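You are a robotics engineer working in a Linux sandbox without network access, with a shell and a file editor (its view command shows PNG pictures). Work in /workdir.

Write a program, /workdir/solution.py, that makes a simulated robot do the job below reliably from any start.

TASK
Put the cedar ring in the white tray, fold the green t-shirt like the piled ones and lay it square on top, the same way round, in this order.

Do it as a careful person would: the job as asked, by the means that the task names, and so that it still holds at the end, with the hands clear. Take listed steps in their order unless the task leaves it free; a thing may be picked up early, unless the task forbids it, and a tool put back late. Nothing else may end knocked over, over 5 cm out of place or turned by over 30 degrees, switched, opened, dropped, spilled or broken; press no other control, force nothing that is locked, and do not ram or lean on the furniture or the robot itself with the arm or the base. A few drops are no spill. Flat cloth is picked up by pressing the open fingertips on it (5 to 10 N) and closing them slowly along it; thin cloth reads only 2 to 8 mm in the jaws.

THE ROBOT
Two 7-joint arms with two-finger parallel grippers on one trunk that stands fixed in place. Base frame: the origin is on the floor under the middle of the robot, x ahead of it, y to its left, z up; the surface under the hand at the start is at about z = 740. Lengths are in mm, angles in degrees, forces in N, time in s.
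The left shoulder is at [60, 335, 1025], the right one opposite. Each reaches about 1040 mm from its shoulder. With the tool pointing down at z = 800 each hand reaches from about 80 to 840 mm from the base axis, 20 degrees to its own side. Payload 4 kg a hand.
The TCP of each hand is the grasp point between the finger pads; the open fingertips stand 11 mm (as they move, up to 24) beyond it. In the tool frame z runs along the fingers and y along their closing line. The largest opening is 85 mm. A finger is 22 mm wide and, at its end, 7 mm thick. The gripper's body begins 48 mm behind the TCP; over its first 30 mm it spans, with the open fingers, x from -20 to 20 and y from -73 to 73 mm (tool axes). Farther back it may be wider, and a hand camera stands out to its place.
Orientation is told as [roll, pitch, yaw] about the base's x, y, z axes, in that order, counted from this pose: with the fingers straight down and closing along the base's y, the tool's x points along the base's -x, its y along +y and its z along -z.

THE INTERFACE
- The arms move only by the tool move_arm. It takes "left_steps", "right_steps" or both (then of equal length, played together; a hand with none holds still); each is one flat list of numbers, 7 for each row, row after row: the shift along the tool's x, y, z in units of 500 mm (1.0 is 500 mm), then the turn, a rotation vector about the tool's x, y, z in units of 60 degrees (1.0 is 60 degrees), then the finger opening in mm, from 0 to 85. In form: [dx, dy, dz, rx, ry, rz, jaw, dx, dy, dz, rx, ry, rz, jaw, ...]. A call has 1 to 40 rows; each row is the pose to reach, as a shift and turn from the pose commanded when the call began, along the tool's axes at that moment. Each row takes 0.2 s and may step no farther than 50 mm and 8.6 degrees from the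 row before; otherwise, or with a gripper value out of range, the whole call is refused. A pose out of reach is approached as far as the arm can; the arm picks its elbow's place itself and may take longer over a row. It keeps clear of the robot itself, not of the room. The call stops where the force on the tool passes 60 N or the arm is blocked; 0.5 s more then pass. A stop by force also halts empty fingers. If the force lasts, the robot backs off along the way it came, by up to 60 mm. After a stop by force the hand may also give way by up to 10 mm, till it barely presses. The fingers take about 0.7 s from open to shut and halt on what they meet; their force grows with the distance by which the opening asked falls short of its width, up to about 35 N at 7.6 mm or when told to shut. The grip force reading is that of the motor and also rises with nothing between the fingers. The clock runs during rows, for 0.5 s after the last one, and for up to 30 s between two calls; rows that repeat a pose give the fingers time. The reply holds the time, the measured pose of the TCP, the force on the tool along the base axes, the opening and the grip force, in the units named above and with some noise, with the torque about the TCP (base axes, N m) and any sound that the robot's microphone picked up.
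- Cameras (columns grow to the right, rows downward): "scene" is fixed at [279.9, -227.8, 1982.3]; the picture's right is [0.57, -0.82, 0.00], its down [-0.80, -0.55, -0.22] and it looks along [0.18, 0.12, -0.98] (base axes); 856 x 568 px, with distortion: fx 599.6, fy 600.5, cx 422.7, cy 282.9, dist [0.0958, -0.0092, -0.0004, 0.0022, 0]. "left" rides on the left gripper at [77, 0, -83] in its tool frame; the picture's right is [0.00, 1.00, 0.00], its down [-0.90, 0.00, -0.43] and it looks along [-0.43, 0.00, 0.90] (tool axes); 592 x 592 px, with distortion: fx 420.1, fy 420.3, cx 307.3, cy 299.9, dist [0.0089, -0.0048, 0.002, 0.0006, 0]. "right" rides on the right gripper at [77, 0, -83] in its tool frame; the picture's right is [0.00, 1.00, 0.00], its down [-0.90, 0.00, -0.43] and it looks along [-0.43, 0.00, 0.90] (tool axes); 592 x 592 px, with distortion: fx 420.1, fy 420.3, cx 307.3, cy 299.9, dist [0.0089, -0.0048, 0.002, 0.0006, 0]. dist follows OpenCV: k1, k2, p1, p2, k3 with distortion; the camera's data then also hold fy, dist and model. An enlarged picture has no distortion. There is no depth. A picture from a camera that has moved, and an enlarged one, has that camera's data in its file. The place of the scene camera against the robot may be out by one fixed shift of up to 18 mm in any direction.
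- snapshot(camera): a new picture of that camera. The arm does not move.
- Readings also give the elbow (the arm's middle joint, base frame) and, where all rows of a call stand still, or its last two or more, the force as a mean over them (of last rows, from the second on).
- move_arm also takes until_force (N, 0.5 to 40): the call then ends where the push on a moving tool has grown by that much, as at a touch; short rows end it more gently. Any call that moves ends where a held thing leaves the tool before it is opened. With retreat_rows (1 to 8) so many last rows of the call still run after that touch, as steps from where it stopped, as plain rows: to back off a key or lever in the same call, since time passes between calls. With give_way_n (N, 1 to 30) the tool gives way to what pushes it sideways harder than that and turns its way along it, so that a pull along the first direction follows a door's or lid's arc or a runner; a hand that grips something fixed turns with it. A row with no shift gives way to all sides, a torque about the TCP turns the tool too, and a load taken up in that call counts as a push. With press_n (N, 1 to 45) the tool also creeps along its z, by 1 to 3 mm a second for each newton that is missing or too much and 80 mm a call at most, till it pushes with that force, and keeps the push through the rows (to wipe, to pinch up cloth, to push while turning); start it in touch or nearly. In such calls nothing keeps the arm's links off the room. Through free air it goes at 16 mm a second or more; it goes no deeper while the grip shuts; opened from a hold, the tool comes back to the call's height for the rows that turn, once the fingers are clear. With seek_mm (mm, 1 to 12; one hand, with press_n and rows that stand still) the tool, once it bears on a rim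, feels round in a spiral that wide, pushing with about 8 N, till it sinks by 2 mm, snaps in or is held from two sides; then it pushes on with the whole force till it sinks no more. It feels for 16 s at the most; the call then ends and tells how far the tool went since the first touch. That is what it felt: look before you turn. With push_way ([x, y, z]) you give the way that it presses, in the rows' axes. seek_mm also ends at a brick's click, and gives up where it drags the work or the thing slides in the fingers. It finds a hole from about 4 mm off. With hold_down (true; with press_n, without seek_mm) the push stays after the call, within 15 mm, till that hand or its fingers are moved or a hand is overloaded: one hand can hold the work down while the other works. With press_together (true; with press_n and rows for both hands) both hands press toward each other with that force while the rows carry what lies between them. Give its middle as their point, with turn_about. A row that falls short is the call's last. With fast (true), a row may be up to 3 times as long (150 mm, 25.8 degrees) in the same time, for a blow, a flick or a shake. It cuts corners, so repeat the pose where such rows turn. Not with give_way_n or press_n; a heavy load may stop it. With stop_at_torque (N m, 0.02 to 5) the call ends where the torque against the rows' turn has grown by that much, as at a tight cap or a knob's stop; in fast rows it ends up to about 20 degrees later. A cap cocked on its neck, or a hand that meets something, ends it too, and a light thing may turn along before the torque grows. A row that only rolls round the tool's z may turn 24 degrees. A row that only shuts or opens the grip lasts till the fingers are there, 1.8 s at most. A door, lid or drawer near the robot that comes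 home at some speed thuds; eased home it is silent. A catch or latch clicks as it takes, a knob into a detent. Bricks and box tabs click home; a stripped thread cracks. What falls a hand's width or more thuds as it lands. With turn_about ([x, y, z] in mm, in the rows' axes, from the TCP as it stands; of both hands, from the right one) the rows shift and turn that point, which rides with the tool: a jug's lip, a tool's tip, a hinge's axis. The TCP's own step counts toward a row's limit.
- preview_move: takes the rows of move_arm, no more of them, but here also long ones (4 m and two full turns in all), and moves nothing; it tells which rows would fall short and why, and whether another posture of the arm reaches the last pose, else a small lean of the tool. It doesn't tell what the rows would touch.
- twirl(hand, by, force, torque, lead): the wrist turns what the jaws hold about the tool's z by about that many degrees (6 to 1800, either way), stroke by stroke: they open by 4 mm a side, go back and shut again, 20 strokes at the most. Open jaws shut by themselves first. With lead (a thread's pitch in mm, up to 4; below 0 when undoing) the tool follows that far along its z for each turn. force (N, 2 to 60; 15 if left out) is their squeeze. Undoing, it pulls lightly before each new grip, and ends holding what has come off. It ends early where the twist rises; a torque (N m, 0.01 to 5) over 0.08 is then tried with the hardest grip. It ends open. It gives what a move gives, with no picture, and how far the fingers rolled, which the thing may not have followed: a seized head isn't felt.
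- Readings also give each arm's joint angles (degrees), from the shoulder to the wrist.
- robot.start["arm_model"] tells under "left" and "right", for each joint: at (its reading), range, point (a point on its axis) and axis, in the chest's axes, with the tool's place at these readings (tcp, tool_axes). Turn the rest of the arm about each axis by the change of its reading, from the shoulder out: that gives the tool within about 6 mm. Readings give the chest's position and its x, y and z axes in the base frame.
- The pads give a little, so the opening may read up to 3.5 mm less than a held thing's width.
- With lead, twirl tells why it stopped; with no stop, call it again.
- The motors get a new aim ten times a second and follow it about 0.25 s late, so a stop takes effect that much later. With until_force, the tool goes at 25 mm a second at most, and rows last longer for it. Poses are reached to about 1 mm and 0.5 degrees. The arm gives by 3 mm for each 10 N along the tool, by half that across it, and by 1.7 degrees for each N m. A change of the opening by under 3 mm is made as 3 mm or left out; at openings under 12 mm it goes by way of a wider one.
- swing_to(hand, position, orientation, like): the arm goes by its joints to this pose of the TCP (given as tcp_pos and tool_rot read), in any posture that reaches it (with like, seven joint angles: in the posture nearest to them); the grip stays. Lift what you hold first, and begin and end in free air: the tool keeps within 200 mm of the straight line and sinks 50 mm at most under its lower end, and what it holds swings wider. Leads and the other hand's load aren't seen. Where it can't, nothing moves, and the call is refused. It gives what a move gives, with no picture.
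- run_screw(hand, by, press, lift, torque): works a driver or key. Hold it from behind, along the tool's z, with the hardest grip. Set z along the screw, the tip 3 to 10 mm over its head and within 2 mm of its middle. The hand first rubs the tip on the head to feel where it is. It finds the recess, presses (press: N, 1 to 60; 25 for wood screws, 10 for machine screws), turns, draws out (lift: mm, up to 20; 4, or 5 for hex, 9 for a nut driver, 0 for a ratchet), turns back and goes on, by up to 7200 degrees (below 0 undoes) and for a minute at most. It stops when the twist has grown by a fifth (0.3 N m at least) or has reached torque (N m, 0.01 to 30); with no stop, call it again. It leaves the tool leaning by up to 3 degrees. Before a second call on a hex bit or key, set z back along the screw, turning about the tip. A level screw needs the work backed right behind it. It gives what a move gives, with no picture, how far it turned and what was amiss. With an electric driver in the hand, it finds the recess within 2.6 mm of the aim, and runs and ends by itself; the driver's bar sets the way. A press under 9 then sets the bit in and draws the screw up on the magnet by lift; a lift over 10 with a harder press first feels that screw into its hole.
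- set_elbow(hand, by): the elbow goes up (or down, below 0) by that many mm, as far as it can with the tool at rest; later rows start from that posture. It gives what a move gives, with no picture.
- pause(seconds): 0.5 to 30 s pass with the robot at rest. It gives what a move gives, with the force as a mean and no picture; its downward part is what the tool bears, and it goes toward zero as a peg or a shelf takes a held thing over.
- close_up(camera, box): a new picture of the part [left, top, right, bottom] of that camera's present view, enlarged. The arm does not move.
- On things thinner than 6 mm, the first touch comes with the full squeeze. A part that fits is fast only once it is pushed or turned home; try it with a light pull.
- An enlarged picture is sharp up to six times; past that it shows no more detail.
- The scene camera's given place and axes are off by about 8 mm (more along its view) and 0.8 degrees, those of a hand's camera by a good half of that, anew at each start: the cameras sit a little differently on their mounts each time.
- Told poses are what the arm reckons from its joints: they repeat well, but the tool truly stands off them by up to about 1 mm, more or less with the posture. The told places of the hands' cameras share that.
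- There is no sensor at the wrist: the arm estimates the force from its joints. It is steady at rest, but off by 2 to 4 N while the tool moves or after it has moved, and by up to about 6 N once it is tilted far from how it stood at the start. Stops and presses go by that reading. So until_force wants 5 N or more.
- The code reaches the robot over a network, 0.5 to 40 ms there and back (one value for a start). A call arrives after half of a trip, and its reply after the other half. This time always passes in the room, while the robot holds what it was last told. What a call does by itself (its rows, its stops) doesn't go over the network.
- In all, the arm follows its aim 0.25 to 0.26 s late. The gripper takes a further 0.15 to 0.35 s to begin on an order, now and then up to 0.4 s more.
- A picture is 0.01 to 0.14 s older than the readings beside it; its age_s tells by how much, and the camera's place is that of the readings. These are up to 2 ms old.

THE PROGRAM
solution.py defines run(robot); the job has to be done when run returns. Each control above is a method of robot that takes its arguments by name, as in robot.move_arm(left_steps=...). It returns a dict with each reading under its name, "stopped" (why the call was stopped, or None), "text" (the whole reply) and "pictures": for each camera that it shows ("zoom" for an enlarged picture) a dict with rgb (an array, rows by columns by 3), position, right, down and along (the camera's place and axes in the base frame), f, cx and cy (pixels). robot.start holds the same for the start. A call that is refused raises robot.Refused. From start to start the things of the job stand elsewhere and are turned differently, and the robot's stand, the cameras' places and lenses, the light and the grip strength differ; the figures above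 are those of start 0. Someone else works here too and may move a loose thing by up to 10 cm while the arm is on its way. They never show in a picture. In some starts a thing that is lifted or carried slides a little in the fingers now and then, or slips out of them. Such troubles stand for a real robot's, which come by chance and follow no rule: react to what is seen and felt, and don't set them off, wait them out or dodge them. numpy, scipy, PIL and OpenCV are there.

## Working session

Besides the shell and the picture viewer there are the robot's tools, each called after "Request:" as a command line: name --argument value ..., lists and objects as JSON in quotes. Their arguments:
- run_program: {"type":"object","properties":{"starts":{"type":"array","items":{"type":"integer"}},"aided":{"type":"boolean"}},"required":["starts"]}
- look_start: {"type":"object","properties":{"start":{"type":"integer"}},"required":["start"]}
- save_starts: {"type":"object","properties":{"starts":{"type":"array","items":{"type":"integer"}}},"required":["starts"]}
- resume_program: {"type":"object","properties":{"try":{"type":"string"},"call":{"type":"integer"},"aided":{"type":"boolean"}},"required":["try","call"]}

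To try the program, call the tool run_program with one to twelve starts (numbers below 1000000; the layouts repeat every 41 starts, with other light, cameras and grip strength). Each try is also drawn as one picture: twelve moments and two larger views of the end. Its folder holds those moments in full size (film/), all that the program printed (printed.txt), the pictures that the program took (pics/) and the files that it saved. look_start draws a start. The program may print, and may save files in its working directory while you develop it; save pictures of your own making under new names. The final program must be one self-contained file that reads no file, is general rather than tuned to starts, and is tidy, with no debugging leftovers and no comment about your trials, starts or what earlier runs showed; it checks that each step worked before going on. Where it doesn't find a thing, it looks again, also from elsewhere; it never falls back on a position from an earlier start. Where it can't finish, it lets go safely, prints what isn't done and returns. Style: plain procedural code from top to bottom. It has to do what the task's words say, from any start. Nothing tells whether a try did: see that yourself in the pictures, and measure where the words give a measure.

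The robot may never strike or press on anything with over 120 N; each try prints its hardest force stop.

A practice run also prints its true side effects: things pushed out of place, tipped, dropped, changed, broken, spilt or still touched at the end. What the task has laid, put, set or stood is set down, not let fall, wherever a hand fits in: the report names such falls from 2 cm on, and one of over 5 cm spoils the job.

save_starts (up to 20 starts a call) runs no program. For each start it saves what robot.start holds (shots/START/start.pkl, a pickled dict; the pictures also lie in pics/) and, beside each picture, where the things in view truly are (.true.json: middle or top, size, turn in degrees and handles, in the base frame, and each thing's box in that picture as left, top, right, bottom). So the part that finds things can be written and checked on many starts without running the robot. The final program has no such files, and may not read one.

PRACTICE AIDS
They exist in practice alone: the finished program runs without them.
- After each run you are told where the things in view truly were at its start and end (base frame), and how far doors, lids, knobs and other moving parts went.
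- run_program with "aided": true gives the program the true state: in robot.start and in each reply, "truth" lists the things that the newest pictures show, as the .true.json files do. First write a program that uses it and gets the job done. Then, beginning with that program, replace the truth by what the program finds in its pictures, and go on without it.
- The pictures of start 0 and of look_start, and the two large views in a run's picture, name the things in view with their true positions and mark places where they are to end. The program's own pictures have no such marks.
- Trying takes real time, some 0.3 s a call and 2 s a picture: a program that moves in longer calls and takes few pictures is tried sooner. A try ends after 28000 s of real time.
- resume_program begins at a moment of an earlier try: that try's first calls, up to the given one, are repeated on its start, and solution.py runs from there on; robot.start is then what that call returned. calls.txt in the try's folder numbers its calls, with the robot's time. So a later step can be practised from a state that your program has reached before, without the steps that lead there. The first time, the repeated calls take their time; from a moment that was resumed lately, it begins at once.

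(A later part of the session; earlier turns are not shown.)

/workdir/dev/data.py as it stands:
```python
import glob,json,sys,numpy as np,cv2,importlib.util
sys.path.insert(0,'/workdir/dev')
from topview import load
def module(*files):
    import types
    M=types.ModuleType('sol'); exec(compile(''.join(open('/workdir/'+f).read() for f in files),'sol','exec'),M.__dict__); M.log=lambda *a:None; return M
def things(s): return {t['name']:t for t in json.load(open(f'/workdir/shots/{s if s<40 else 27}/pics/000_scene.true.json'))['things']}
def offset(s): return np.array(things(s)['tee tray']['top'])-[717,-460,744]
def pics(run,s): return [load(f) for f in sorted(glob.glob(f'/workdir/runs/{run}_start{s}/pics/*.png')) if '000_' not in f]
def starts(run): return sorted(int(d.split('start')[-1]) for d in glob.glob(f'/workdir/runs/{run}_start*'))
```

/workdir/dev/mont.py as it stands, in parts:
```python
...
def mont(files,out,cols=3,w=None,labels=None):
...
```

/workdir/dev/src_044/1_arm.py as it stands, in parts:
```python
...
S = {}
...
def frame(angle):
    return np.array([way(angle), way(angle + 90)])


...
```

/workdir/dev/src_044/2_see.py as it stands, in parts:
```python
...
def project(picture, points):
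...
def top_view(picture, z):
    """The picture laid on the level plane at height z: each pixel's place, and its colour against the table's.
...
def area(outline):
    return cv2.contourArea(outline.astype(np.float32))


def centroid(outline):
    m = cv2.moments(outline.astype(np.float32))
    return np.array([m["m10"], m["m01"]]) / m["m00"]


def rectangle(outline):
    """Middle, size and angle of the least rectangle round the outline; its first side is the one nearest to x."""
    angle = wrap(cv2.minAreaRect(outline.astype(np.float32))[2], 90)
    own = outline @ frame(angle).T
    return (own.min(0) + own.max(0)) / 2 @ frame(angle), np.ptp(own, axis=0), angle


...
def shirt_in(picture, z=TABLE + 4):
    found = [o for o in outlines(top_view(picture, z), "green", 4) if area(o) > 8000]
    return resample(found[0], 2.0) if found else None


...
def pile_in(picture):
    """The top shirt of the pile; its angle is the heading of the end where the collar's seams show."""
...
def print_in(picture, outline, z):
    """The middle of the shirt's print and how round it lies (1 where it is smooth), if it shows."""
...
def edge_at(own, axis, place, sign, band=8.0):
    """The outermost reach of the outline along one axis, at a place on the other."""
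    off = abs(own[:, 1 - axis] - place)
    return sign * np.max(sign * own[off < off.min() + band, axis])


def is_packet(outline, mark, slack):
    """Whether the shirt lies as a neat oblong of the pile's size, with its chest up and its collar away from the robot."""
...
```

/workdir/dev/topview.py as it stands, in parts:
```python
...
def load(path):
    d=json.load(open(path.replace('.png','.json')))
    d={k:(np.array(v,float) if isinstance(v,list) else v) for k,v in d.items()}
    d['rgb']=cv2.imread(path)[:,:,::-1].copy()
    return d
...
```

```bash
cd /workdir/dev; python m7.py 13 3 8 0 2>&1 | cut -c1-160; cp ../solution.py final_045.py; sed -n '/the table and the ring/,/spreading the shirt/p' ../solution.py | sed -n 48,150p
```

```text
13 [0. 0. 0.]
  time 308 115
3 [-100.  100.    0.]
  time 307 115
8 [ 50. 150.   0.]
  time 304 114
0 [  0. -50.   0.]
  time 301 114
    return tray["size"] / 2 - abs(frame(tray["angle"]) @ (point[:2] - tray["middle"]))


def nearest_hand(point):
    return min(HANDS, key=lambda h: length(point[:2] - shoulder(h)[:2]))


def ring_grip(ring, tray):
    """The fingers' closing heading and the camera's side; next to the heap or a wall of the tray they close along it."""
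    room, gap = room_in(tray, ring), min(S["heap"] - ring[:2], key=length)
    if length(gap) < 70:
        return heading(gap) + 90, 0
    return (tray["angle"], 90 * np.sign(room[1])) if abs(room[1]) < 85 and room[1] < room[0] else (90, 0)


def take_ring(hand, ring, tray):
    """Follows the ring from close above, feels for what it lies on, grips it and lifts it a little."""
    go({h: at(rest_pose(h)) for h in HANDS if h != hand})
    for _ in range(4):
        grip = ring_grip(ring, tray)
        pose = grip_pose(hand, ring, *grip)
        go({hand: at(pose, 150, 85)}, {hand: at(pose, 50, 85)}, still([hand]))
        seen = ring_in(snapshot(hand))
        if seen is None:
            raise Trouble("the ring is no longer there")
        moved, ring = length((seen - ring)[:2]), seen
        if moved < 20:
            break
    ground = feel(hand, grip_pose(hand, ring, *grip), 72, 25, 30)
    go({hand: dict(p=np.r_[S[hand][:2], ground + 3 - drawn_back(RING_WIDTH)])}, {hand: dict(jaw=0)})
    if abs(opening(hand) - RING_WIDTH) > 5:
        raise Trouble("the ring is not in the fingers")
    go({hand: dict(by=[0, 0, 21])})
    return grip


def past_heap(start, end):
    """Points along the table's front, at the start's height, if the straight way to the end comes near the heap."""
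    heap = S["heap"]
    if cdist(np.linspace(start[:2], end[:2], 40), heap).min() > 70:
        return []
    lane = max(S["front"] + 50, (S["front"] + heap[:, 0].min()) / 2)
    return [[lane, np.clip(y, heap[:, 1].min() - 70, heap[:, 1].max() + 70), start[2]] for y in (start[1], end[1])]


def set_ring_down(hand, way_points, grip=(90, 0)):
    """Carries the ring through the points and lowers it at the last one till it touches."""
    poses = [grip_pose(hand, point, *grip) for point in np.array(way_points)]
    last = np.r_[poses[-1][:2], TABLE, poses[-1][3:]]
    go(*[{hand: at(q)} for q in poses], {hand: at(last, 22)}, still([hand]), step=35)
    go({hand: at(last, -12)}, step=5, until_force=6)
    go({hand: dict(jaw=70), "rows": 2}, {hand: dict(by=[0, 0, 150])})


def bring_to_spot(hand):
    """Sets the ring down on the place of the table that both hands reach."""
    start, spot = S[hand][:3], S["spot"]
    set_ring_down(hand, (past_heap(start, spot) or [[*(start[:2] + spot) / 2, start[2]]]) + [[*spot, TABLE + 25]])


def bring_to_tray(hand, tray, grip):
    """Sets the ring down near the tray's middle; it is carried low and rises only to pass the tray's wall."""
    start = S[hand][:3]
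    beside, within = [tray["middle"] - [20, SIDE[hand] * across] @ frame(tray["angle"]) for across in (tray["size"][1] / 2 + 50, 25)]
    if room_in(tray, start).min() > 0:
        set_ring_down(hand, [[*within, start[2]]], grip)
    else:
        height = max(start[2], TABLE + 72)
        if room_in(tray, start).min() > -90:
            go({hand: dict(p=np.r_[start[:2], height])})
        set_ring_down(hand, past_heap(S[hand][:3], beside) + [[*beside, height], [*within, height]])


def put_ring_in_tray():
    """Where one hand does not reach both the ring and the tray, the ring changes hands on the table.

    A ring that has slipped into the tray is taken again and set down, if the fingers have room there.
    """
    tray, aside, slipped, retakes = find("tray", tray_in, -440), 440, False, 0
    for _ in range(10):
        try:
            ring = find("ring", ring_in, aside)
            aside, hand = ring[1] - S["middle"], nearest_hand(tray["middle"])
            if length((ring - shoulder(hand))[:2]) > 700 and nearest_hand(ring) != hand:
                hand = nearest_hand(ring)
                take_ring(hand, ring, tray)
                bring_to_spot(hand)
            else:
                tray = find("tray", tray_in, tray["middle"][1] - S["middle"])
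                room = room_in(tray, ring)
                if room.min() > 8:
                    if not slipped or room.max() < 85 or retakes == 2:
                        return
                    retakes += 1
                bring_to_tray(hand, tray, take_ring(hand, ring, tray))
            aside, slipped = S[hand][1] - S["middle"], False
        except Trouble as trouble:
            print("Setback:", trouble)
            slipped = True
            for h in HANDS:
                if holds(h) and S[h][2] > TABLE + 55 and "left the tool" not in str(trouble):
                    bring_to_spot(h)
            back_off()
```

Request:
run_program --starts '[511,615,621,600,601,602,603,604,605,606,607,608]'

```text
start 511: the program ran to its end; ended at 402 s after 152 calls; force stops 0; side effects: none; picture: runs/045_start511/film.png
truly, at the start (base frame, mm): cedar ring middle [435.0, 405.0, 790.0], turned -81.0 degrees; tee tray top [667.0, -510.0, 744.0], turned -90.0 degrees; green t-shirt middle [512.0, -64.0, 772.0], its own corners (two of the hem, then the upper outer ends) [[591.0, -60.0, 741.0], [519.0, -69.0, 741.0], [463.0, 34.0, 741.0], [567.0, -141.0, 741.0]], the middle of its top edge [428.0, -42.0, 745.0], 20% lying open; brush middle [470.0, -535.0, 784.0], turned -88.0 degrees; folded grey shorts middle [436.0, -532.0, 763.0], turned -89.0 degrees; cedar block middle [395.0, -535.0, 779.0], turned -73.0 degrees; folded black shorts middle [423.0, -542.0, 747.0], turned -91.0 degrees; white tray middle [667.0, -510.0, 765.0], turned -90.0 degrees; folded orange t-shirt middle [436.0, 410.0, 771.0], turned -89.0 degrees; folded red t-shirt middle [435.0, 402.0, 750.0], turned -91.0 degrees
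truly, at the end (base frame, mm): cedar ring middle [651.0, -489.0, 752.0], turned -77.0 degrees; tee tray top [667.0, -510.0, 744.0], turned -90.0 degrees; green t-shirt middle [416.0, 413.0, 793.0], its own corners (two of the hem, then the upper outer ends) [[497.0, 423.0, 796.0], [487.0, 383.0, 790.0], [450.0, 453.0, 800.0], [418.0, 427.0, 789.0]], the middle of its top edge [536.0, 410.0, 783.0], 29% lying open; cedar block middle [395.0, -535.0, 779.0], turned -73.0 degrees; brush middle [470.0, -535.0, 784.0], turned -88.0 degrees; folded grey shorts middle [436.0, -532.0, 763.0], turned -89.0 degrees; folded black shorts middle [423.0, -542.0, 747.0], turned -91.0 degrees; white tray middle [667.0, -510.0, 765.0], turned -90.0 degrees

start 615: the program ran to its end; ended at 311 s after 123 calls; force stops 0; side effects: none; picture: runs/045_start615/film.png
truly, at the start (base frame, mm): cedar ring middle [485.0, 405.0, 790.0], turned -81.0 degrees; tee tray top [717.0, -510.0, 744.0], turned -90.0 degrees; green t-shirt middle [562.0, -64.0, 772.0], its own corners (two of the hem, then the upper outer ends) [[641.0, -60.0, 741.0], [569.0, -69.0, 741.0], [513.0, 34.0, 741.0], [617.0, -141.0, 741.0]], the middle of its top edge [478.0, -42.0, 745.0], 20% lying open; brush middle [520.0, -535.0, 784.0], turned -88.0 degrees; cedar block middle [445.0, -535.0, 779.0], turned -73.0 degrees; folded grey shorts middle [486.0, -532.0, 763.0], turned -89.0 degrees; folded orange t-shirt middle [486.0, 410.0, 771.0], turned -89.0 degrees; folded black shorts middle [473.0, -542.0, 747.0], turned -91.0 degrees; folded red t-shirt middle [485.0, 402.0, 750.0], turned -91.0 degrees
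truly, at the end (base frame, mm): cedar ring middle [696.0, -488.0, 752.0], turned -75.0 degrees; tee tray top [717.0, -510.0, 744.0], turned -90.0 degrees; green t-shirt middle [476.0, 414.0, 793.0], its own corners (two of the hem, then the upper outer ends) [[564.0, 436.0, 788.0], [553.0, 384.0, 787.0], [489.0, 414.0, 803.0], [482.0, 393.0, 786.0]], the middle of its top edge [593.0, 415.0, 783.0], 28% lying open; cedar block middle [445.0, -535.0, 779.0], turned -73.0 degrees; brush middle [520.0, -535.0, 784.0], turned -88.0 degrees; folded grey shorts middle [486.0, -532.0, 763.0], turned -89.0 degrees; folded black shorts middle [473.0, -542.0, 747.0], turned -91.0 degrees

start 621: the program ran to its end; ended at 349 s after 143 calls; force stops 0; side effects: none; picture: runs/045_start621/film.png
truly, at the start (base frame, mm): cedar ring middle [435.0, 405.0, 790.0], turned -81.0 degrees; tee tray top [667.0, -510.0, 744.0], turned -90.0 degrees; green t-shirt middle [518.0, -46.0, 772.0], its own corners (two of the hem, then the upper outer ends) [[439.0, -51.0, 741.0], [511.0, -42.0, 741.0], [567.0, -144.0, 741.0], [463.0, 31.0, 741.0]], the middle of its top edge [602.0, -68.0, 745.0], 20% lying open; brush middle [470.0, -535.0, 784.0], turned -88.0 degrees; folded grey shorts middle [436.0, -532.0, 763.0], turned -89.0 degrees; cedar block middle [395.0, -535.0, 779.0], turned -73.0 degrees; folded black shorts middle [423.0, -542.0, 747.0], turned -91.0 degrees; folded orange t-shirt middle [436.0, 410.0, 771.0], turned -89.0 degrees
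truly, at the end (base frame, mm): cedar ring middle [644.0, -489.0, 752.0], turned -58.0 degrees; tee tray top [667.0, -510.0, 744.0], turned -90.0 degrees; green t-shirt middle [427.0, 407.0, 792.0], its own corners (two of the hem, then the upper outer ends) [[523.0, 462.0, 791.0], [512.0, 387.0, 795.0], [423.0, 437.0, 802.0], [470.0, 430.0, 793.0]], the middle of its top edge [538.0, 397.0, 785.0], 28% lying open; cedar block middle [395.0, -535.0, 779.0], turned -73.0 degrees; brush middle [470.0, -535.0, 784.0], turned -88.0 degrees; folded grey shorts middle [436.0, -532.0, 763.0], turned -89.0 degrees; folded black shorts middle [423.0, -542.0, 747.0], turned -91.0 degrees; white tray middle [667.0, -510.0, 765.0], turned -90.0 degrees
Setback: the ring is no longer there
Setback: the ring is no longer there
Setback: the ring is no longer there

start 600: the program ran to its end; ended at 322 s after 123 calls; force stops 0; side effects: none; picture: runs/045_start600/film.png
truly, at the start (base frame, mm): cedar ring middle [485.0, 455.0, 790.0], turned -81.0 degrees; tee tray top [717.0, -460.0, 744.0], turned -90.0 degrees; green t-shirt middle [562.0, -14.0, 772.0], its own corners (two of the hem, then the upper outer ends) [[641.0, -10.0, 741.0], [569.0, -19.0, 741.0], [513.0, 84.0, 741.0], [617.0, -91.0, 741.0]], the middle of its top edge [478.0, 8.0, 745.0], 20% lying open; brush middle [520.0, -485.0, 784.0], turned -88.0 degrees; cedar block middle [445.0, -485.0, 779.0], turned -73.0 degrees; folded grey shorts middle [486.0, -482.0, 763.0], turned -89.0 degrees; folded black shorts middle [473.0, -492.0, 747.0], turned -91.0 degrees
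truly, at the end (base frame, mm): cedar ring middle [700.0, -446.0, 752.0], turned -78.0 degrees; tee tray top [717.0, -460.0, 744.0], turned -90.0 degrees; green t-shirt middle [472.0, 456.0, 794.0], its own corners (two of the hem, then the upper outer ends) [[565.0, 487.0, 790.0], [555.0, 441.0, 795.0], [482.0, 510.0, 801.0], [498.0, 419.0, 791.0]], the middle of its top edge [579.0, 454.0, 783.0], 25% lying open; cedar block middle [445.0, -485.0, 779.0], turned -73.0 degrees; brush middle [520.0, -485.0, 784.0], turned -88.0 degrees; folded grey shorts middle [486.0, -482.0, 763.0], turned -89.0 degrees; folded black shorts middle [473.0, -492.0, 747.0], turned -91.0 degrees

start 601: the program ran to its end; ended at 335 s after 128 calls; force stops 0; side effects: none; picture: runs/045_start601/film.png
truly, at the start (base frame, mm): cedar ring middle [535.0, 455.0, 790.0], turned -81.0 degrees; tee tray top [767.0, -460.0, 744.0], turned -90.0 degrees; green t-shirt middle [612.0, -14.0, 772.0], its own corners (two of the hem, then the upper outer ends) [[691.0, -10.0, 741.0], [619.0, -19.0, 741.0], [563.0, 84.0, 741.0], [667.0, -91.0, 741.0]], the middle of its top edge [528.0, 8.0, 745.0], 20% lying open; cedar block middle [495.0, -485.0, 779.0], turned -73.0 degrees
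truly, at the end (base frame, mm): cedar ring middle [749.0, -437.0, 752.0], turned -75.0 degrees; tee tray top [767.0, -460.0, 744.0], turned -90.0 degrees; green t-shirt middle [520.0, 462.0, 793.0], its own corners (two of the hem, then the upper outer ends) [[599.0, 495.0, 786.0], [589.0, 440.0, 790.0], [527.0, 493.0, 793.0], [567.0, 422.0, 791.0]], the middle of its top edge [635.0, 451.0, 783.0], 27% lying open; cedar block middle [495.0, -485.0, 779.0], turned -73.0 degrees; folded grey shorts middle [536.0, -482.0, 763.0], turned -89.0 degrees; brush middle [570.0, -485.0, 784.0], turned -88.0 degrees; folded black shorts middle [523.0, -492.0, 747.0], turned -91.0 degrees
Setback: the cloth is not in the fingers

start 602: the program ran to its end; ended at 323 s after 125 calls; force stops 0; side effects: none; picture: runs/045_start602/film.png
truly, at the start (base frame, mm): cedar ring middle [535.0, 505.0, 790.0], turned -81.0 degrees; tee tray top [767.0, -410.0, 744.0], turned -90.0 degrees; green t-shirt middle [618.0, 54.0, 772.0], its own corners (two of the hem, then the upper outer ends) [[539.0, 49.0, 741.0], [611.0, 58.0, 741.0], [667.0, -44.0, 741.0], [563.0, 131.0, 741.0]], the middle of its top edge [702.0, 32.0, 745.0], 20% lying open; folded orange t-shirt middle [536.0, 510.0, 771.0], turned -89.0 degrees; folded red t-shirt middle [535.0, 502.0, 750.0], turned -91.0 degrees
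truly, at the end (base frame, mm): cedar ring middle [754.0, -390.0, 752.0], turned -73.0 degrees; tee tray top [767.0, -410.0, 744.0], turned -90.0 degrees; green t-shirt middle [520.0, 512.0, 793.0], its own corners (two of the hem, then the upper outer ends) [[609.0, 535.0, 791.0], [603.0, 490.0, 791.0], [525.0, 550.0, 797.0], [552.0, 479.0, 789.0]], the middle of its top edge [636.0, 509.0, 786.0], 27% lying open; cedar block middle [495.0, -435.0, 779.0], turned -73.0 degrees; brush middle [570.0, -435.0, 784.0], turned -88.0 degrees; folded grey shorts middle [536.0, -432.0, 763.0], turned -89.0 degrees; folded black shorts middle [523.0, -442.0, 747.0], turned -91.0 degrees

start 603: the program ran to its end; ended at 309 s after 122 calls; force stops 0; side effects: none; picture: runs/045_start603/film.png
truly, at the start (base frame, mm): cedar ring middle [535.0, 555.0, 790.0], turned -81.0 degrees; tee tray top [767.0, -360.0, 744.0], turned -90.0 degrees; green t-shirt middle [612.0, 86.0, 772.0], its own corners (two of the hem, then the upper outer ends) [[691.0, 90.0, 741.0], [619.0, 81.0, 741.0], [563.0, 184.0, 741.0], [667.0, 9.0, 741.0]], the middle of its top edge [528.0, 108.0, 745.0], 20% lying open; folded orange t-shirt middle [536.0, 560.0, 771.0], turned -89.0 degrees; cedar block middle [495.0, -385.0, 779.0], turned -73.0 degrees; folded red t-shirt middle [535.0, 552.0, 750.0], turned -91.0 degrees; folded grey shorts middle [536.0, -382.0, 763.0], turned -89.0 degrees; brush middle [570.0, -385.0, 784.0], turned -88.0 degrees; folded black shorts middle [523.0, -392.0, 747.0], turned -91.0 degrees
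truly, at the end (base frame, mm): cedar ring middle [750.0, -337.0, 752.0], turned -77.0 degrees; tee tray top [767.0, -360.0, 744.0], turned -90.0 degrees; green t-shirt middle [528.0, 564.0, 794.0], its own corners (two of the hem, then the upper outer ends) [[607.0, 568.0, 786.0], [605.0, 555.0, 792.0], [549.0, 551.0, 803.0], [538.0, 565.0, 786.0]], the middle of its top edge [612.0, 555.0, 807.0], 24% lying open; cedar block middle [495.0, -385.0, 779.0], turned -73.0 degrees; brush middle [570.0, -385.0, 784.0], turned -88.0 degrees; folded grey shorts middle [536.0, -382.0, 763.0], turned -89.0 degrees; folded black shorts middle [523.0, -392.0, 747.0], turned -91.0 degrees

start 604: the program ran to its end; ended at 321 s after 129 calls; force stops 0; side effects: none; picture: runs/045_start604/film.png
truly, at the start (base frame, mm): cedar ring middle [435.0, 505.0, 790.0], turned -81.0 degrees; tee tray top [667.0, -410.0, 744.0], turned -90.0 degrees; green t-shirt middle [512.0, 36.0, 772.0], its own corners (two of the hem, then the upper outer ends) [[591.0, 40.0, 741.0], [519.0, 31.0, 741.0], [463.0, 134.0, 741.0], [567.0, -41.0, 741.0]], the middle of its top edge [428.0, 58.0, 745.0], 20% lying open; brush middle [470.0, -435.0, 784.0], turned -88.0 degrees; folded grey shorts middle [436.0, -432.0, 763.0], turned -89.0 degrees; cedar block middle [395.0, -435.0, 779.0], turned -73.0 degrees; folded black shorts middle [423.0, -442.0, 747.0], turned -91.0 degrees; white tray middle [667.0, -410.0, 765.0], turned -90.0 degrees; candelabra leaflet middle [879.0, -225.0, 873.0], turned -90.0 degrees
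truly, at the end (base frame, mm): cedar ring middle [651.0, -380.0, 752.0], turned -75.0 degrees; tee tray top [667.0, -410.0, 744.0], turned -90.0 degrees; green t-shirt middle [422.0, 509.0, 792.0], its own corners (two of the hem, then the upper outer ends) [[514.0, 549.0, 790.0], [520.0, 496.0, 794.0], [413.0, 553.0, 799.0], [447.0, 476.0, 790.0]], the middle of its top edge [535.0, 489.0, 789.0], 27% lying open; cedar block middle [395.0, -435.0, 779.0], turned -73.0 degrees; brush middle [470.0, -435.0, 784.0], turned -88.0 degrees; folded grey shorts middle [436.0, -432.0, 763.0], turned -89.0 degrees; folded black shorts middle [423.0, -442.0, 747.0], turned -91.0 degrees; white tray middle [667.0, -410.0, 765.0], turned -90.0 degrees
Setback: the ring is no longer there

start 605: the program ran to its end; ended at 308 s after 122 calls; force stops 0; side effects: none; picture: runs/045_start605/film.png
truly, at the start (base frame, mm): cedar ring middle [485.0, 505.0, 790.0], turned -81.0 degrees; tee tray top [717.0, -410.0, 744.0], turned -90.0 degrees; green t-shirt middle [562.0, 36.0, 772.0], its own corners (two of the hem, then the upper outer ends) [[641.0, 40.0, 741.0], [569.0, 31.0, 741.0], [513.0, 134.0, 741.0], [617.0, -41.0, 741.0]], the middle of its top edge [478.0, 58.0, 745.0], 20% lying open; folded orange t-shirt middle [486.0, 510.0, 771.0], turned -89.0 degrees; folded red t-shirt middle [485.0, 502.0, 750.0], turned -91.0 degrees; blue shorts middle [721.0, 479.0, 775.0], its own corners (two of the hem, then the upper outer ends) [[672.0, 496.0, 745.0], [714.0, 380.0, 745.0], [755.0, 428.0, 745.0], [752.0, 473.0, 745.0]], the middle of its top edge [815.0, 509.0, 749.0], 26% lying open; cedar block middle [445.0, -435.0, 779.0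], turned -73.0 degrees; brush middle [520.0, -435.0, 784.0], turned -88.0 degrees; tub middle [717.0, 480.0, 777.0], turned -90.0 degrees; folded grey shorts middle [486.0, -432.0, 763.0], turned -89.0 degrees
truly, at the end (base frame, mm): cedar ring middle [705.0, -384.0, 752.0], turned -75.0 degrees; tee tray top [717.0, -410.0, 744.0], turned -90.0 degrees; green t-shirt middle [470.0, 506.0, 793.0], its own corners (two of the hem, then the upper outer ends) [[571.0, 533.0, 792.0], [547.0, 491.0, 795.0], [489.0, 519.0, 795.0], [463.0, 464.0, 791.0]], the middle of its top edge [587.0, 518.0, 786.0], 28% lying open; cedar block middle [445.0, -435.0, 779.0], turned -73.0 degrees; brush middle [520.0, -435.0, 784.0], turned -88.0 degrees; folded grey shorts middle [486.0, -432.0, 763.0], turned -89.0 degrees; folded black shorts middle [473.0, -442.0, 747.0], turned -91.0 degrees

start 606: the program ran to its end; ended at 312 s after 123 calls; force stops 0; side effects: none; picture: runs/045_start606/film.png
truly, at the start (base frame, mm): cedar ring middle [485.0, 455.0, 790.0], turned -81.0 degrees; tee tray top [717.0, -460.0, 744.0], turned -90.0 degrees; green t-shirt middle [568.0, 4.0, 772.0], its own corners (two of the hem, then the upper outer ends) [[489.0, 0.0, 741.0], [561.0, 9.0, 741.0], [617.0, -94.0, 741.0], [513.0, 81.0, 741.0]], the middle of its top edge [652.0, -18.0, 745.0], 20% lying open; cedar block middle [445.0, -485.0, 779.0], turned -73.0 degrees; brush middle [520.0, -485.0, 784.0], turned -88.0 degrees; folded grey shorts middle [486.0, -482.0, 763.0], turned -89.0 degrees
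truly, at the end (base frame, mm): cedar ring middle [702.0, -440.0, 752.0], turned -77.0 degrees; tee tray top [717.0, -460.0, 744.0], turned -90.0 degrees; green t-shirt middle [470.0, 466.0, 794.0], its own corners (two of the hem, then the upper outer ends) [[557.0, 477.0, 789.0], [567.0, 429.0, 790.0], [479.0, 486.0, 812.0], [477.0, 479.0, 788.0]], the middle of its top edge [582.0, 458.0, 783.0], 27% lying open; cedar block middle [445.0, -485.0, 779.0], turned -73.0 degrees; brush middle [520.0, -485.0, 784.0], turned -88.0 degrees; folded grey shorts middle [486.0, -482.0, 763.0], turned -89.0 degrees; folded black shorts middle [473.0, -492.0, 747.0], turned -91.0 degrees

start 607: the program ran to its end; ended at 1326 s after 470 calls; force stops 0; side effects: none; picture: runs/045_start607/film.png
truly, at the start (base frame, mm): cedar ring middle [535.0, 455.0, 790.0], turned -81.0 degrees; tee tray top [767.0, -460.0, 744.0], turned -90.0 degrees; green t-shirt middle [618.0, 4.0, 772.0], its own corners (two of the hem, then the upper outer ends) [[539.0, -1.0, 741.0], [611.0, 8.0, 741.0], [667.0, -94.0, 741.0], [563.0, 81.0, 741.0]], the middle of its top edge [702.0, -18.0, 745.0], 20% lying open; cedar block middle [495.0, -485.0, 779.0], turned -73.0 degrees; folded grey shorts middle [536.0, -482.0, 763.0], turned -89.0 degrees; brush middle [570.0, -485.0, 784.0], turned -88.0 degrees; folded black shorts middle [523.0, -492.0, 747.0], turned -91.0 degrees
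truly, at the end (base frame, mm): cedar ring middle [747.0, -441.0, 752.0], turned -84.0 degrees; tee tray top [767.0, -460.0, 744.0], turned -90.0 degrees; green t-shirt middle [518.0, 458.0, 792.0], its own corners (two of the hem, then the upper outer ends) [[603.0, 493.0, 791.0], [601.0, 430.0, 791.0], [557.0, 490.0, 794.0], [513.0, 452.0, 787.0]], the middle of its top edge [645.0, 454.0, 784.0], 30% lying open; cedar block middle [495.0, -485.0, 779.0], turned -73.0 degrees; folded grey shorts middle [536.0, -482.0, 763.0], turned -89.0 degrees; brush middle [570.0, -485.0, 784.0], turned -88.0 degrees; folded black shorts middle [523.0, -492.0, 747.0], turned -91.0 degrees
Setback: the ring is no longer there
Setback: the cloth is not in the fingers
Setback: the cloth is not in the fingers
Setback: stopped in row 4 (left hand): the held thing left the tool; the commanded pose is now the measured one
Setback: a pose is out of reach
Not done: folding the shirt and laying it on the pile (the shirt does not come out neat)

start 608: the program ran to its end; ended at 318 s after 123 calls; force stops 0; side effects: none; picture: runs/045_start608/film.png
truly, at the start (base frame, mm): cedar ring middle [535.0, 555.0, 790.0], turned -81.0 degrees; tee tray top [767.0, -360.0, 744.0], turned -90.0 degrees; green t-shirt middle [618.0, 104.0, 772.0], its own corners (two of the hem, then the upper outer ends) [[539.0, 100.0, 741.0], [611.0, 109.0, 741.0], [667.0, 6.0, 741.0], [563.0, 181.0, 741.0]], the middle of its top edge [702.0, 82.0, 745.0], 20% lying open; cedar block middle [495.0, -385.0, 779.0], turned -73.0 degrees; folded grey shorts middle [536.0, -382.0, 763.0], turned -89.0 degrees; brush middle [570.0, -385.0, 784.0], turned -88.0 degrees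; folded black shorts middle [523.0, -392.0, 747.0], turned -91.0 degrees; folded orange t-shirt middle [536.0, 560.0, 771.0], turned -89.0 degrees
truly, at the end (base frame, mm): cedar ring middle [749.0, -336.0, 752.0], turned -76.0 degrees; tee tray top [767.0, -360.0, 744.0], turned -90.0 degrees; green t-shirt middle [522.0, 556.0, 794.0], its own corners (two of the hem, then the upper outer ends) [[617.0, 593.0, 789.0], [600.0, 528.0, 789.0], [556.0, 547.0, 801.0], [551.0, 528.0, 790.0]], the middle of its top edge [633.0, 549.0, 783.0], 27% lying open; cedar block middle [495.0, -385.0, 779.0], turned -73.0 degrees; brush middle [570.0, -385.0, 784.0], turned -88.0 degrees; folded grey shorts middle [536.0, -382.0, 763.0], turned -89.0 degrees; folded black shorts middle [523.0, -392.0, 747.0], turned -91.0 degrees
```

```bash
cd /workdir/dev; python fin.py 045 - 370 4
```

```text
045 511 189 size [235. 188.] want [224. 185.] mid [-7. -3.] ang -2 miss [-1.  0. 13.  6.] fill 0.90 bulge [10.  2.  1.  7.] mark [-44.   8.] OK
045 600 156 size [222. 166.] want [221. 184.] mid [-1. -3.] ang 0 miss [ -1. -12.   2.  -6.] fill 0.91 bulge [11.  1.  3.  1.] mark [-48.   4.] OK
045 601 162 size [224. 178.] want [221. 183.] mid [-3.  3.] ang 2 miss [-0.  3.  4. -5.] fill 0.90 bulge [10.  1.  1.  3.] mark [-45.  -7.] OK
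045 602 159 size [221. 182.] want [223. 184.] mid [-4.  3.] ang 2 miss [-6.  4.  2. -0.] fill 0.92 bulge [8. 1. 2. 2.] mark [-47.   3.] OK
045 603 155 size [222. 171.] want [223. 184.] mid [2. 2.] ang -1 miss [ 1. -2. -3. -9.] fill 0.88 bulge [13.  1.  1.  4.] mark [-42.  14.] OK
045 604 162 size [221. 188.] want [223. 186.] mid [-2.  0.] ang 1 miss [-3.  2.  1.  1.] fill 0.90 bulge [8. 1. 6. 1.] mark [-51.  -9.] OK
045 605 153 size [220. 186.] want [223. 185.] mid [-3. -4.] ang -1 miss [-5. -4.  1.  5.] fill 0.92 bulge [5. 1. 2. 1.] mark [-53.   7.] OK
045 606 154 size [225. 186.] want [226. 187.] mid [-6.  2.] ang 0 miss [-6.  1.  6. -2.] fill 0.90 bulge [10.  2.  3.  1.] mark [-49.   3.] OK
045 607 529 size [233. 207.] want [226. 187.] mid [-3. -2.] ang 2 miss [ 3.  9.  6. 12.] fill 0.89 bulge [4. 2. 4. 2.] mark [-45.   1.] REJECT
045 608 155 size [222. 180.] want [222. 184.] mid [-2. -3.] ang 2 miss [-3. -4.  1.  4.] fill 0.90 bulge [12.  1.  2.  2.] mark [-51.  -6.] OK
045 615 157 size [225. 179.] want [223. 186.] mid [3. 1.] ang -2 miss [ 3.  1. -1. -4.] fill 0.93 bulge [7. 0. 0. 1.] mark [-48.  12.] OK
045 621 179 size [211. 187.] want [219. 182.] mid [-0. -4.] ang 1 miss [-5.  1. -4.  6.] fill 0.92 bulge [7. 3. 1. 2.] mark [-50.  -4.] OK
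```

View /workdir/dev/t.png

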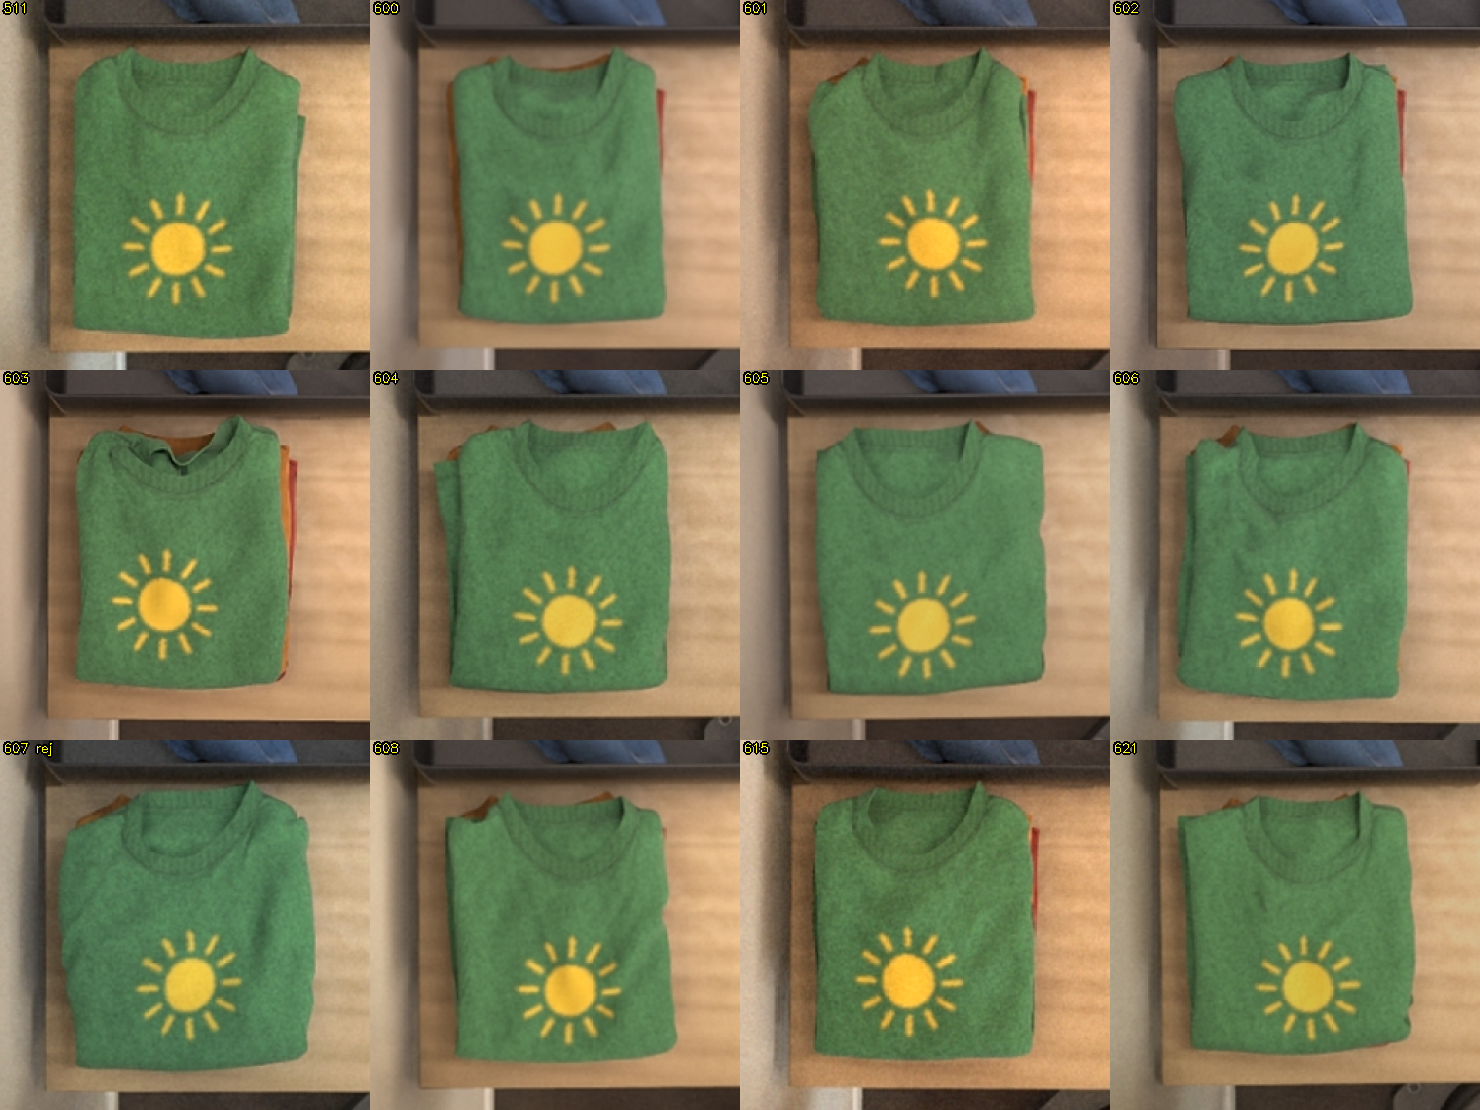

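```bash
cd /workdir/dev; cat all.py; cat fin.py; python all.py 045 607 190 9
```

```text
"""all.py RUN START [width cols lo hi]: every look at the table, as a top view (no log needed)"""
from data import *
from mont import mont
M=module('dev/src/1_arm.py','dev/src/2_see.py'); ims=[];ls=[]
run,s=sys.argv[1],int(sys.argv[2]); off=offset(s%41)
F=[f for f in sorted(glob.glob(f'/workdir/runs/{run}_start{s}/pics/*_left.png')+glob.glob(f'/workdir/runs/{run}_start{s}/pics/*_right.png')) if '000_' not in f]
n=0
for f in F[8:]:
    j=json.load(open(f[:-4]+'.json'))
    if j['position'][2]<1250 or abs(j['position'][1]-off[1])>200: continue
    p=load(f); c=np.array([580+off[0],off[1]-15]); t=np.linspace(300,-300,300); G=np.dstack(np.meshgrid(t,t,indexing='ij'))+c
    ims.append(cv2.remap(p['rgb'],*M.project(p,np.dstack([G,np.full((300,300),745)])),cv2.INTER_LINEAR)[...,::-1].copy()); ls.append(f'{s}:{f.split("/")[-1][:3]}')
a=[int(v) for v in sys.argv[3:]]+[200,8,0,99][len(sys.argv)-3:]
mont(ims[a[2]:a[3]],'t.png',a[1],a[0],ls[a[2]:a[3]]); print(len(ims))
"""res.py RUNS [starts]: every look at the shirt on the pile, with the program's measures (no log needed)"""
from data import *
from mont import mont
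M=module('dev/src/1_arm.py','dev/src/2_see.py'); ims=[];ls=[]
for run in sys.argv[1].split(','):
  for s in (map(int,sys.argv[2].split(',')) if len(sys.argv)>2 and sys.argv[2]!='-' else starts(run)):
    M.S.clear(); off=offset(s%41); M.S['pile top']=782
    F=[f for f in sorted(glob.glob(f'/workdir/runs/{run}_start{s}/pics/*_left.png')) if '000_' not in f]
    p=load(F[0]); p['camera']='left'; M.top_view(p,744); pile=None; fresh=False
    for f in F[4:]:
        p=load(f); p['camera']='left'
        if p['position'][2]<1250 or p['position'][1]-off[1]<350: continue
        o=M.shirt_in(p,797)
        if o is None or M.centroid(o)[1]-off[1]<350:
            q=M.pile_in(p)
            if q: pile=q; fresh=True; M.S.setdefault('packet',q['size']+[12,10])
            continue
        if f!=F[-1] or pile is None: continue
        fresh=False
        own=(o-pile['middle'])@M.frame(pile['angle']).T; mark=M.print_in(p,o,812)[0]; c,size,a=M.rectangle(own)
        misses=np.r_[own.max(0),-own.min(0)]-np.tile(M.S['packet']/2,2)
        mid,sz,an=M.rectangle(o); ow=(o-mid)@M.frame(an).T
        bul=[sz[k]/2-np.median([sd*M.edge_at(ow,k,t*sz[1-k],sd,3) for t in np.linspace(-.4,.4,17)]) for k in (0,1) for sd in (1,-1)]
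        ok=M.is_packet(o,mark,0) and max(abs(misses))<20 and abs(a)<8
        print(run,s,f[-12:-9],'size',size.round(),'want',M.S['packet'].round(),'mid',c.round(),'ang %.0f'%a,'miss',misses.round(),'fill %.2f'%(M.area(o)/size.prod()),'bulge',np.round(bul),'mark',None if mark is None else (M.frame(an)@(mark-mid)).round(),'OK' if ok else 'REJECT')
        t=np.linspace(150,-150,260); G=np.dstack(np.meshgrid(t,t,indexing='ij'))+pile['middle']
        pic=cv2.remap(p['rgb'],*M.project(p,np.dstack([G,np.full((260,260),800)])),cv2.INTER_CUBIC)[...,::-1].astype(np.float32)
        ims.append(np.clip(pic*125/np.median(pic[70:190,70:190,1]),0,255).astype(np.uint8)); ls.append(f'{s}'+('' if ok else ' rej'))
mont(ims,'t.png',int(sys.argv[4]) if len(sys.argv)>4 else 7,int(sys.argv[3]) if len(sys.argv)>3 else 240,ls)
45
```

View /workdir/dev/t.png

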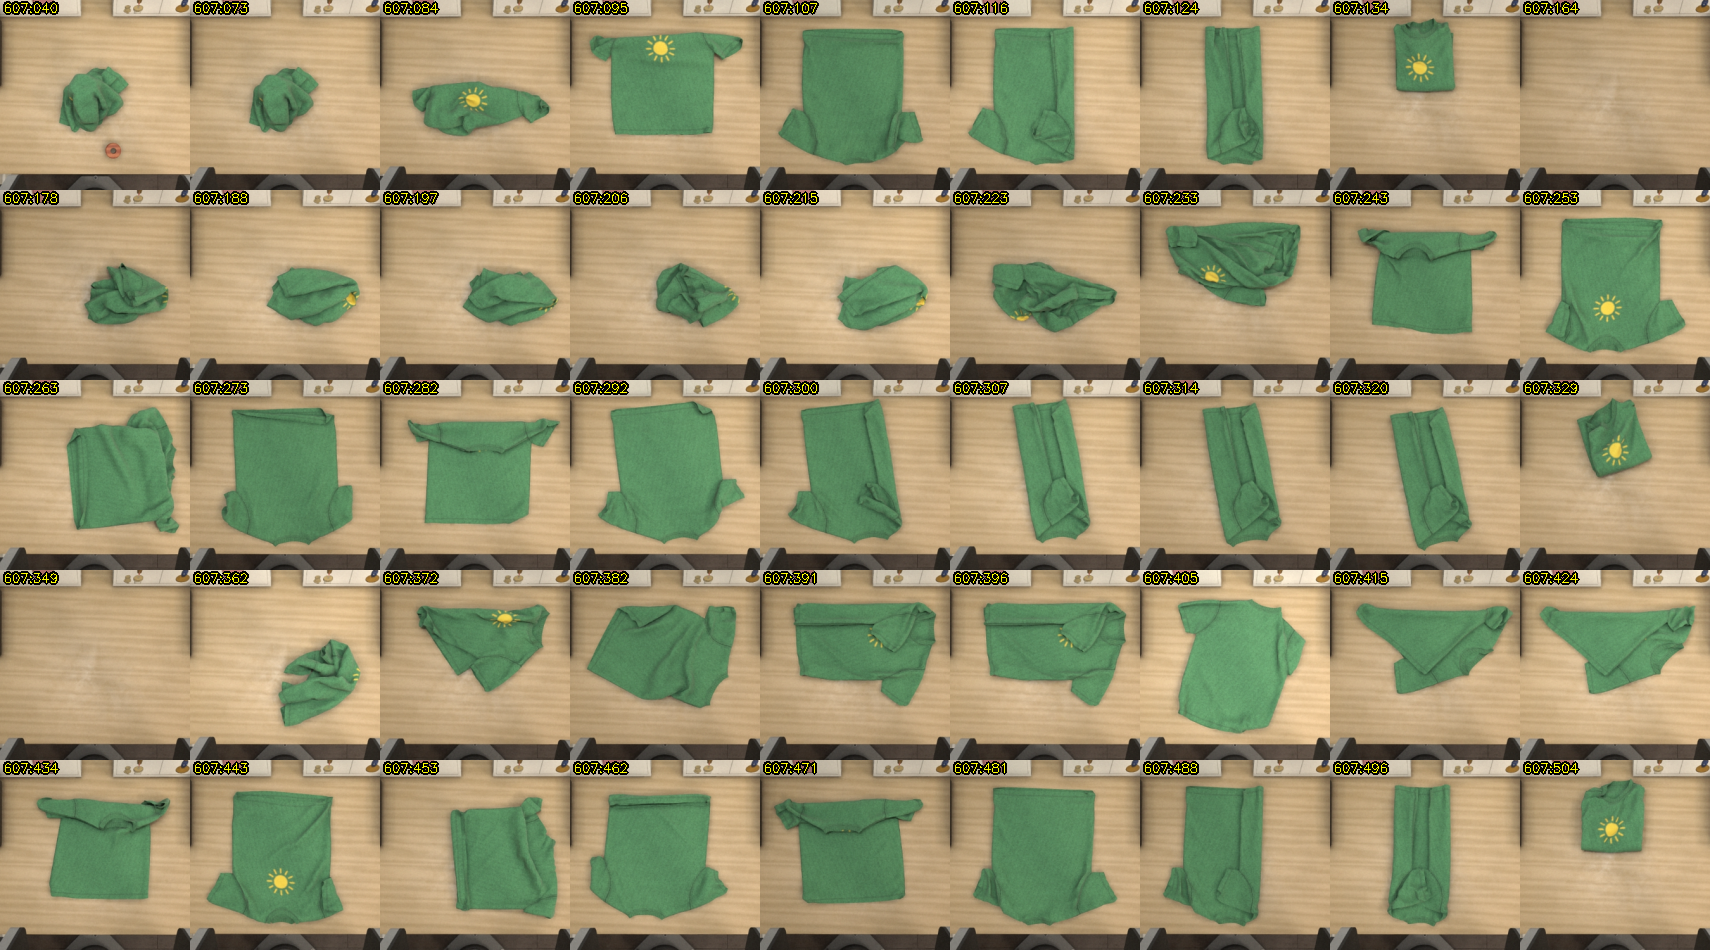

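```bash
cd /workdir/dev; cat > fin2.py <<'E'
"""fin2.py RUN starts: every look at the packet on table and pile, with all measures"""
from data import *
from mont import mont
M=module('dev/src/1_arm.py','dev/src/2_see.py'); ims=[];ls=[]
for job in sys.argv[1].split(','):
    run,s=job.split('_'); s=int(s)
    M.S.clear(); off=offset(s%41); M.S['pile top']=782
    F=[f for f in sorted(glob.glob(f'/workdir/runs/{run}_start{s}/pics/*_left.png')) if '000_' not in f]
    p=load(F[0]); p['camera']='left'; M.top_view(p,744); pile=None
    for f in F[4:]:
        if json.load(open(f[:-4]+'.json'))['position'][2]<1250: continue
        p=load(f); p['camera']='left'
        if p['position'][1]-off[1]<350:
            o=M.shirt_in(p)
            if o is None or 'packet' not in M.S or not M.is_packet(o,M.print_in(p,o,744)[0],12): continue
            c=M.rectangle(o)[0]; z=760; print(s,f[-12:-9],'table',M.rectangle(o)[1].round())
        else:
            o=M.shirt_in(p,797)
            if o is None or M.centroid(o)[1]-off[1]<350:
                q=M.pile_in(p)
                if q: pile=q; M.S.setdefault('packet',q['size']+[12,10])
                continue
            own=(o-pile['middle'])@M.frame(pile['angle']).T; mark,rnd=M.print_in(p,o,812); c,size,a=M.rectangle(own)
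            misses=np.r_[own.max(0),-own.min(0)]-np.tile(M.S['packet']/2,2)
            mid,sz,an=M.rectangle(o); ow=(o-mid)@M.frame(an).T
            bul=[sz[k]/2-np.median([sd*M.edge_at(ow,k,t*sz[1-k],sd,3) for t in np.linspace(-.4,.4,17)]) for k in (0,1) for sd in (1,-1)]
            print(s,f[-12:-9],'size',size.round(),'want',M.S['packet'].round(),'ang %.0f'%a,'miss',misses.round(),'fill %.2f'%(M.area(o)/size.prod()),'bulge',np.round(bul),'mark',None if mark is None else (M.frame(an)@(mark-mid)).round(),'round %.2f'%rnd,M.is_packet(o,mark,0))
            c=pile['middle']; z=800
        t=np.linspace(150,-150,300); G=np.dstack(np.meshgrid(t,t,indexing='ij'))+c
        pic=cv2.remap(p['rgb'],*M.project(p,np.dstack([G,np.full((300,300),z)])),cv2.INTER_CUBIC)[...,::-1].astype(np.float32)
        ims.append(np.clip(pic*125/np.median(pic[70:190,70:190,1]),0,255).astype(np.uint8)); ls.append(f'{s}:{f[-12:-9]}')
mont(ims,'t.png',int(sys.argv[3]),int(sys.argv[2]),ls)
E
python fin2.py 045_607,045_603,044_500 320 5
```

```text
607 134 table [228. 186.]
607 146 size [231. 187.] want [226. 187.] ang 1 miss [ 3.  1.  3. -0.] fill 0.87 bulge [13.  3.  6.  3.] mark [-41.  13.] round 0.93 True
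607 162 size [240. 186.] want [226. 187.] ang 1 miss [10.  3.  5. -2.] fill 0.89 bulge [15.  2.  1.  1.] mark [-44.  14.] round 0.95 False
607 329 table [224. 191.]
607 340 size [216. 188.] want [226. 187.] ang -0 miss [-11.  -5.   1.   6.] fill 0.88 bulge [18.  2.  1.  4.] mark [-47.   5.] round 0.81 False
607 347 size [221. 188.] want [226. 187.] ang 0 miss [-8. -3.  4.  4.] fill 0.88 bulge [18.  3.  1.  4.] mark [-47.   6.] round 0.84 False
607 351 table [241. 201.]
607 504 table [231. 198.]
607 514 size [229. 197.] want [226. 187.] ang -2 miss [-2.  1.  3. 12.] fill 0.90 bulge [6. 3. 4. 1.] mark [-43.   0.] round 0.93 True
607 529 size [233. 207.] want [226. 187.] ang 2 miss [ 3.  9.  6. 12.] fill 0.89 bulge [4. 2. 4. 2.] mark [-45.   1.] round 0.92 False
603 127 table [214. 174.]
603 139 size [213. 174.] want [223. 184.] ang -1 miss [-3. -0. -7. -9.] fill 0.87 bulge [11.  1.  6.  3.] mark [-40.  12.] round 0.94 True
603 155 size [222. 171.] want [223. 184.] ang -1 miss [ 1. -2. -3. -9.] fill 0.88 bulge [13.  1.  1.  4.] mark [-42.  14.] round 0.93 True
500 124 table [204. 199.]
500 137 size [194. 192.] want [225. 185.] ang -3 miss [-12.  -2. -15.   8.] fill 0.89 bulge [3. 4. 7. 5.] mark [-51.   0.] round 0.79 False
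500 140 size [194. 193.] want [225. 185.] ang -3 miss [-12.  -2. -14.   7.] fill 0.88 bulge [3. 4. 7. 5.] mark [-51.   0.] round 0.79 False
500 144 table [215. 215.]
500 251 table [232. 183.]
500 262 size [220. 180.] want [225. 185.] ang 0 miss [-3. -1. -2. -4.] fill 0.89 bulge [8. 2. 6. 3.] mark [-44.   4.] round 0.92 True
500 277 size [227. 180.] want [225. 185.] ang -1 miss [ 1. -3.  2. -2.] fill 0.90 bulge [10.  2.  2.  1.] mark [-46.   6.] round 0.95 True
```

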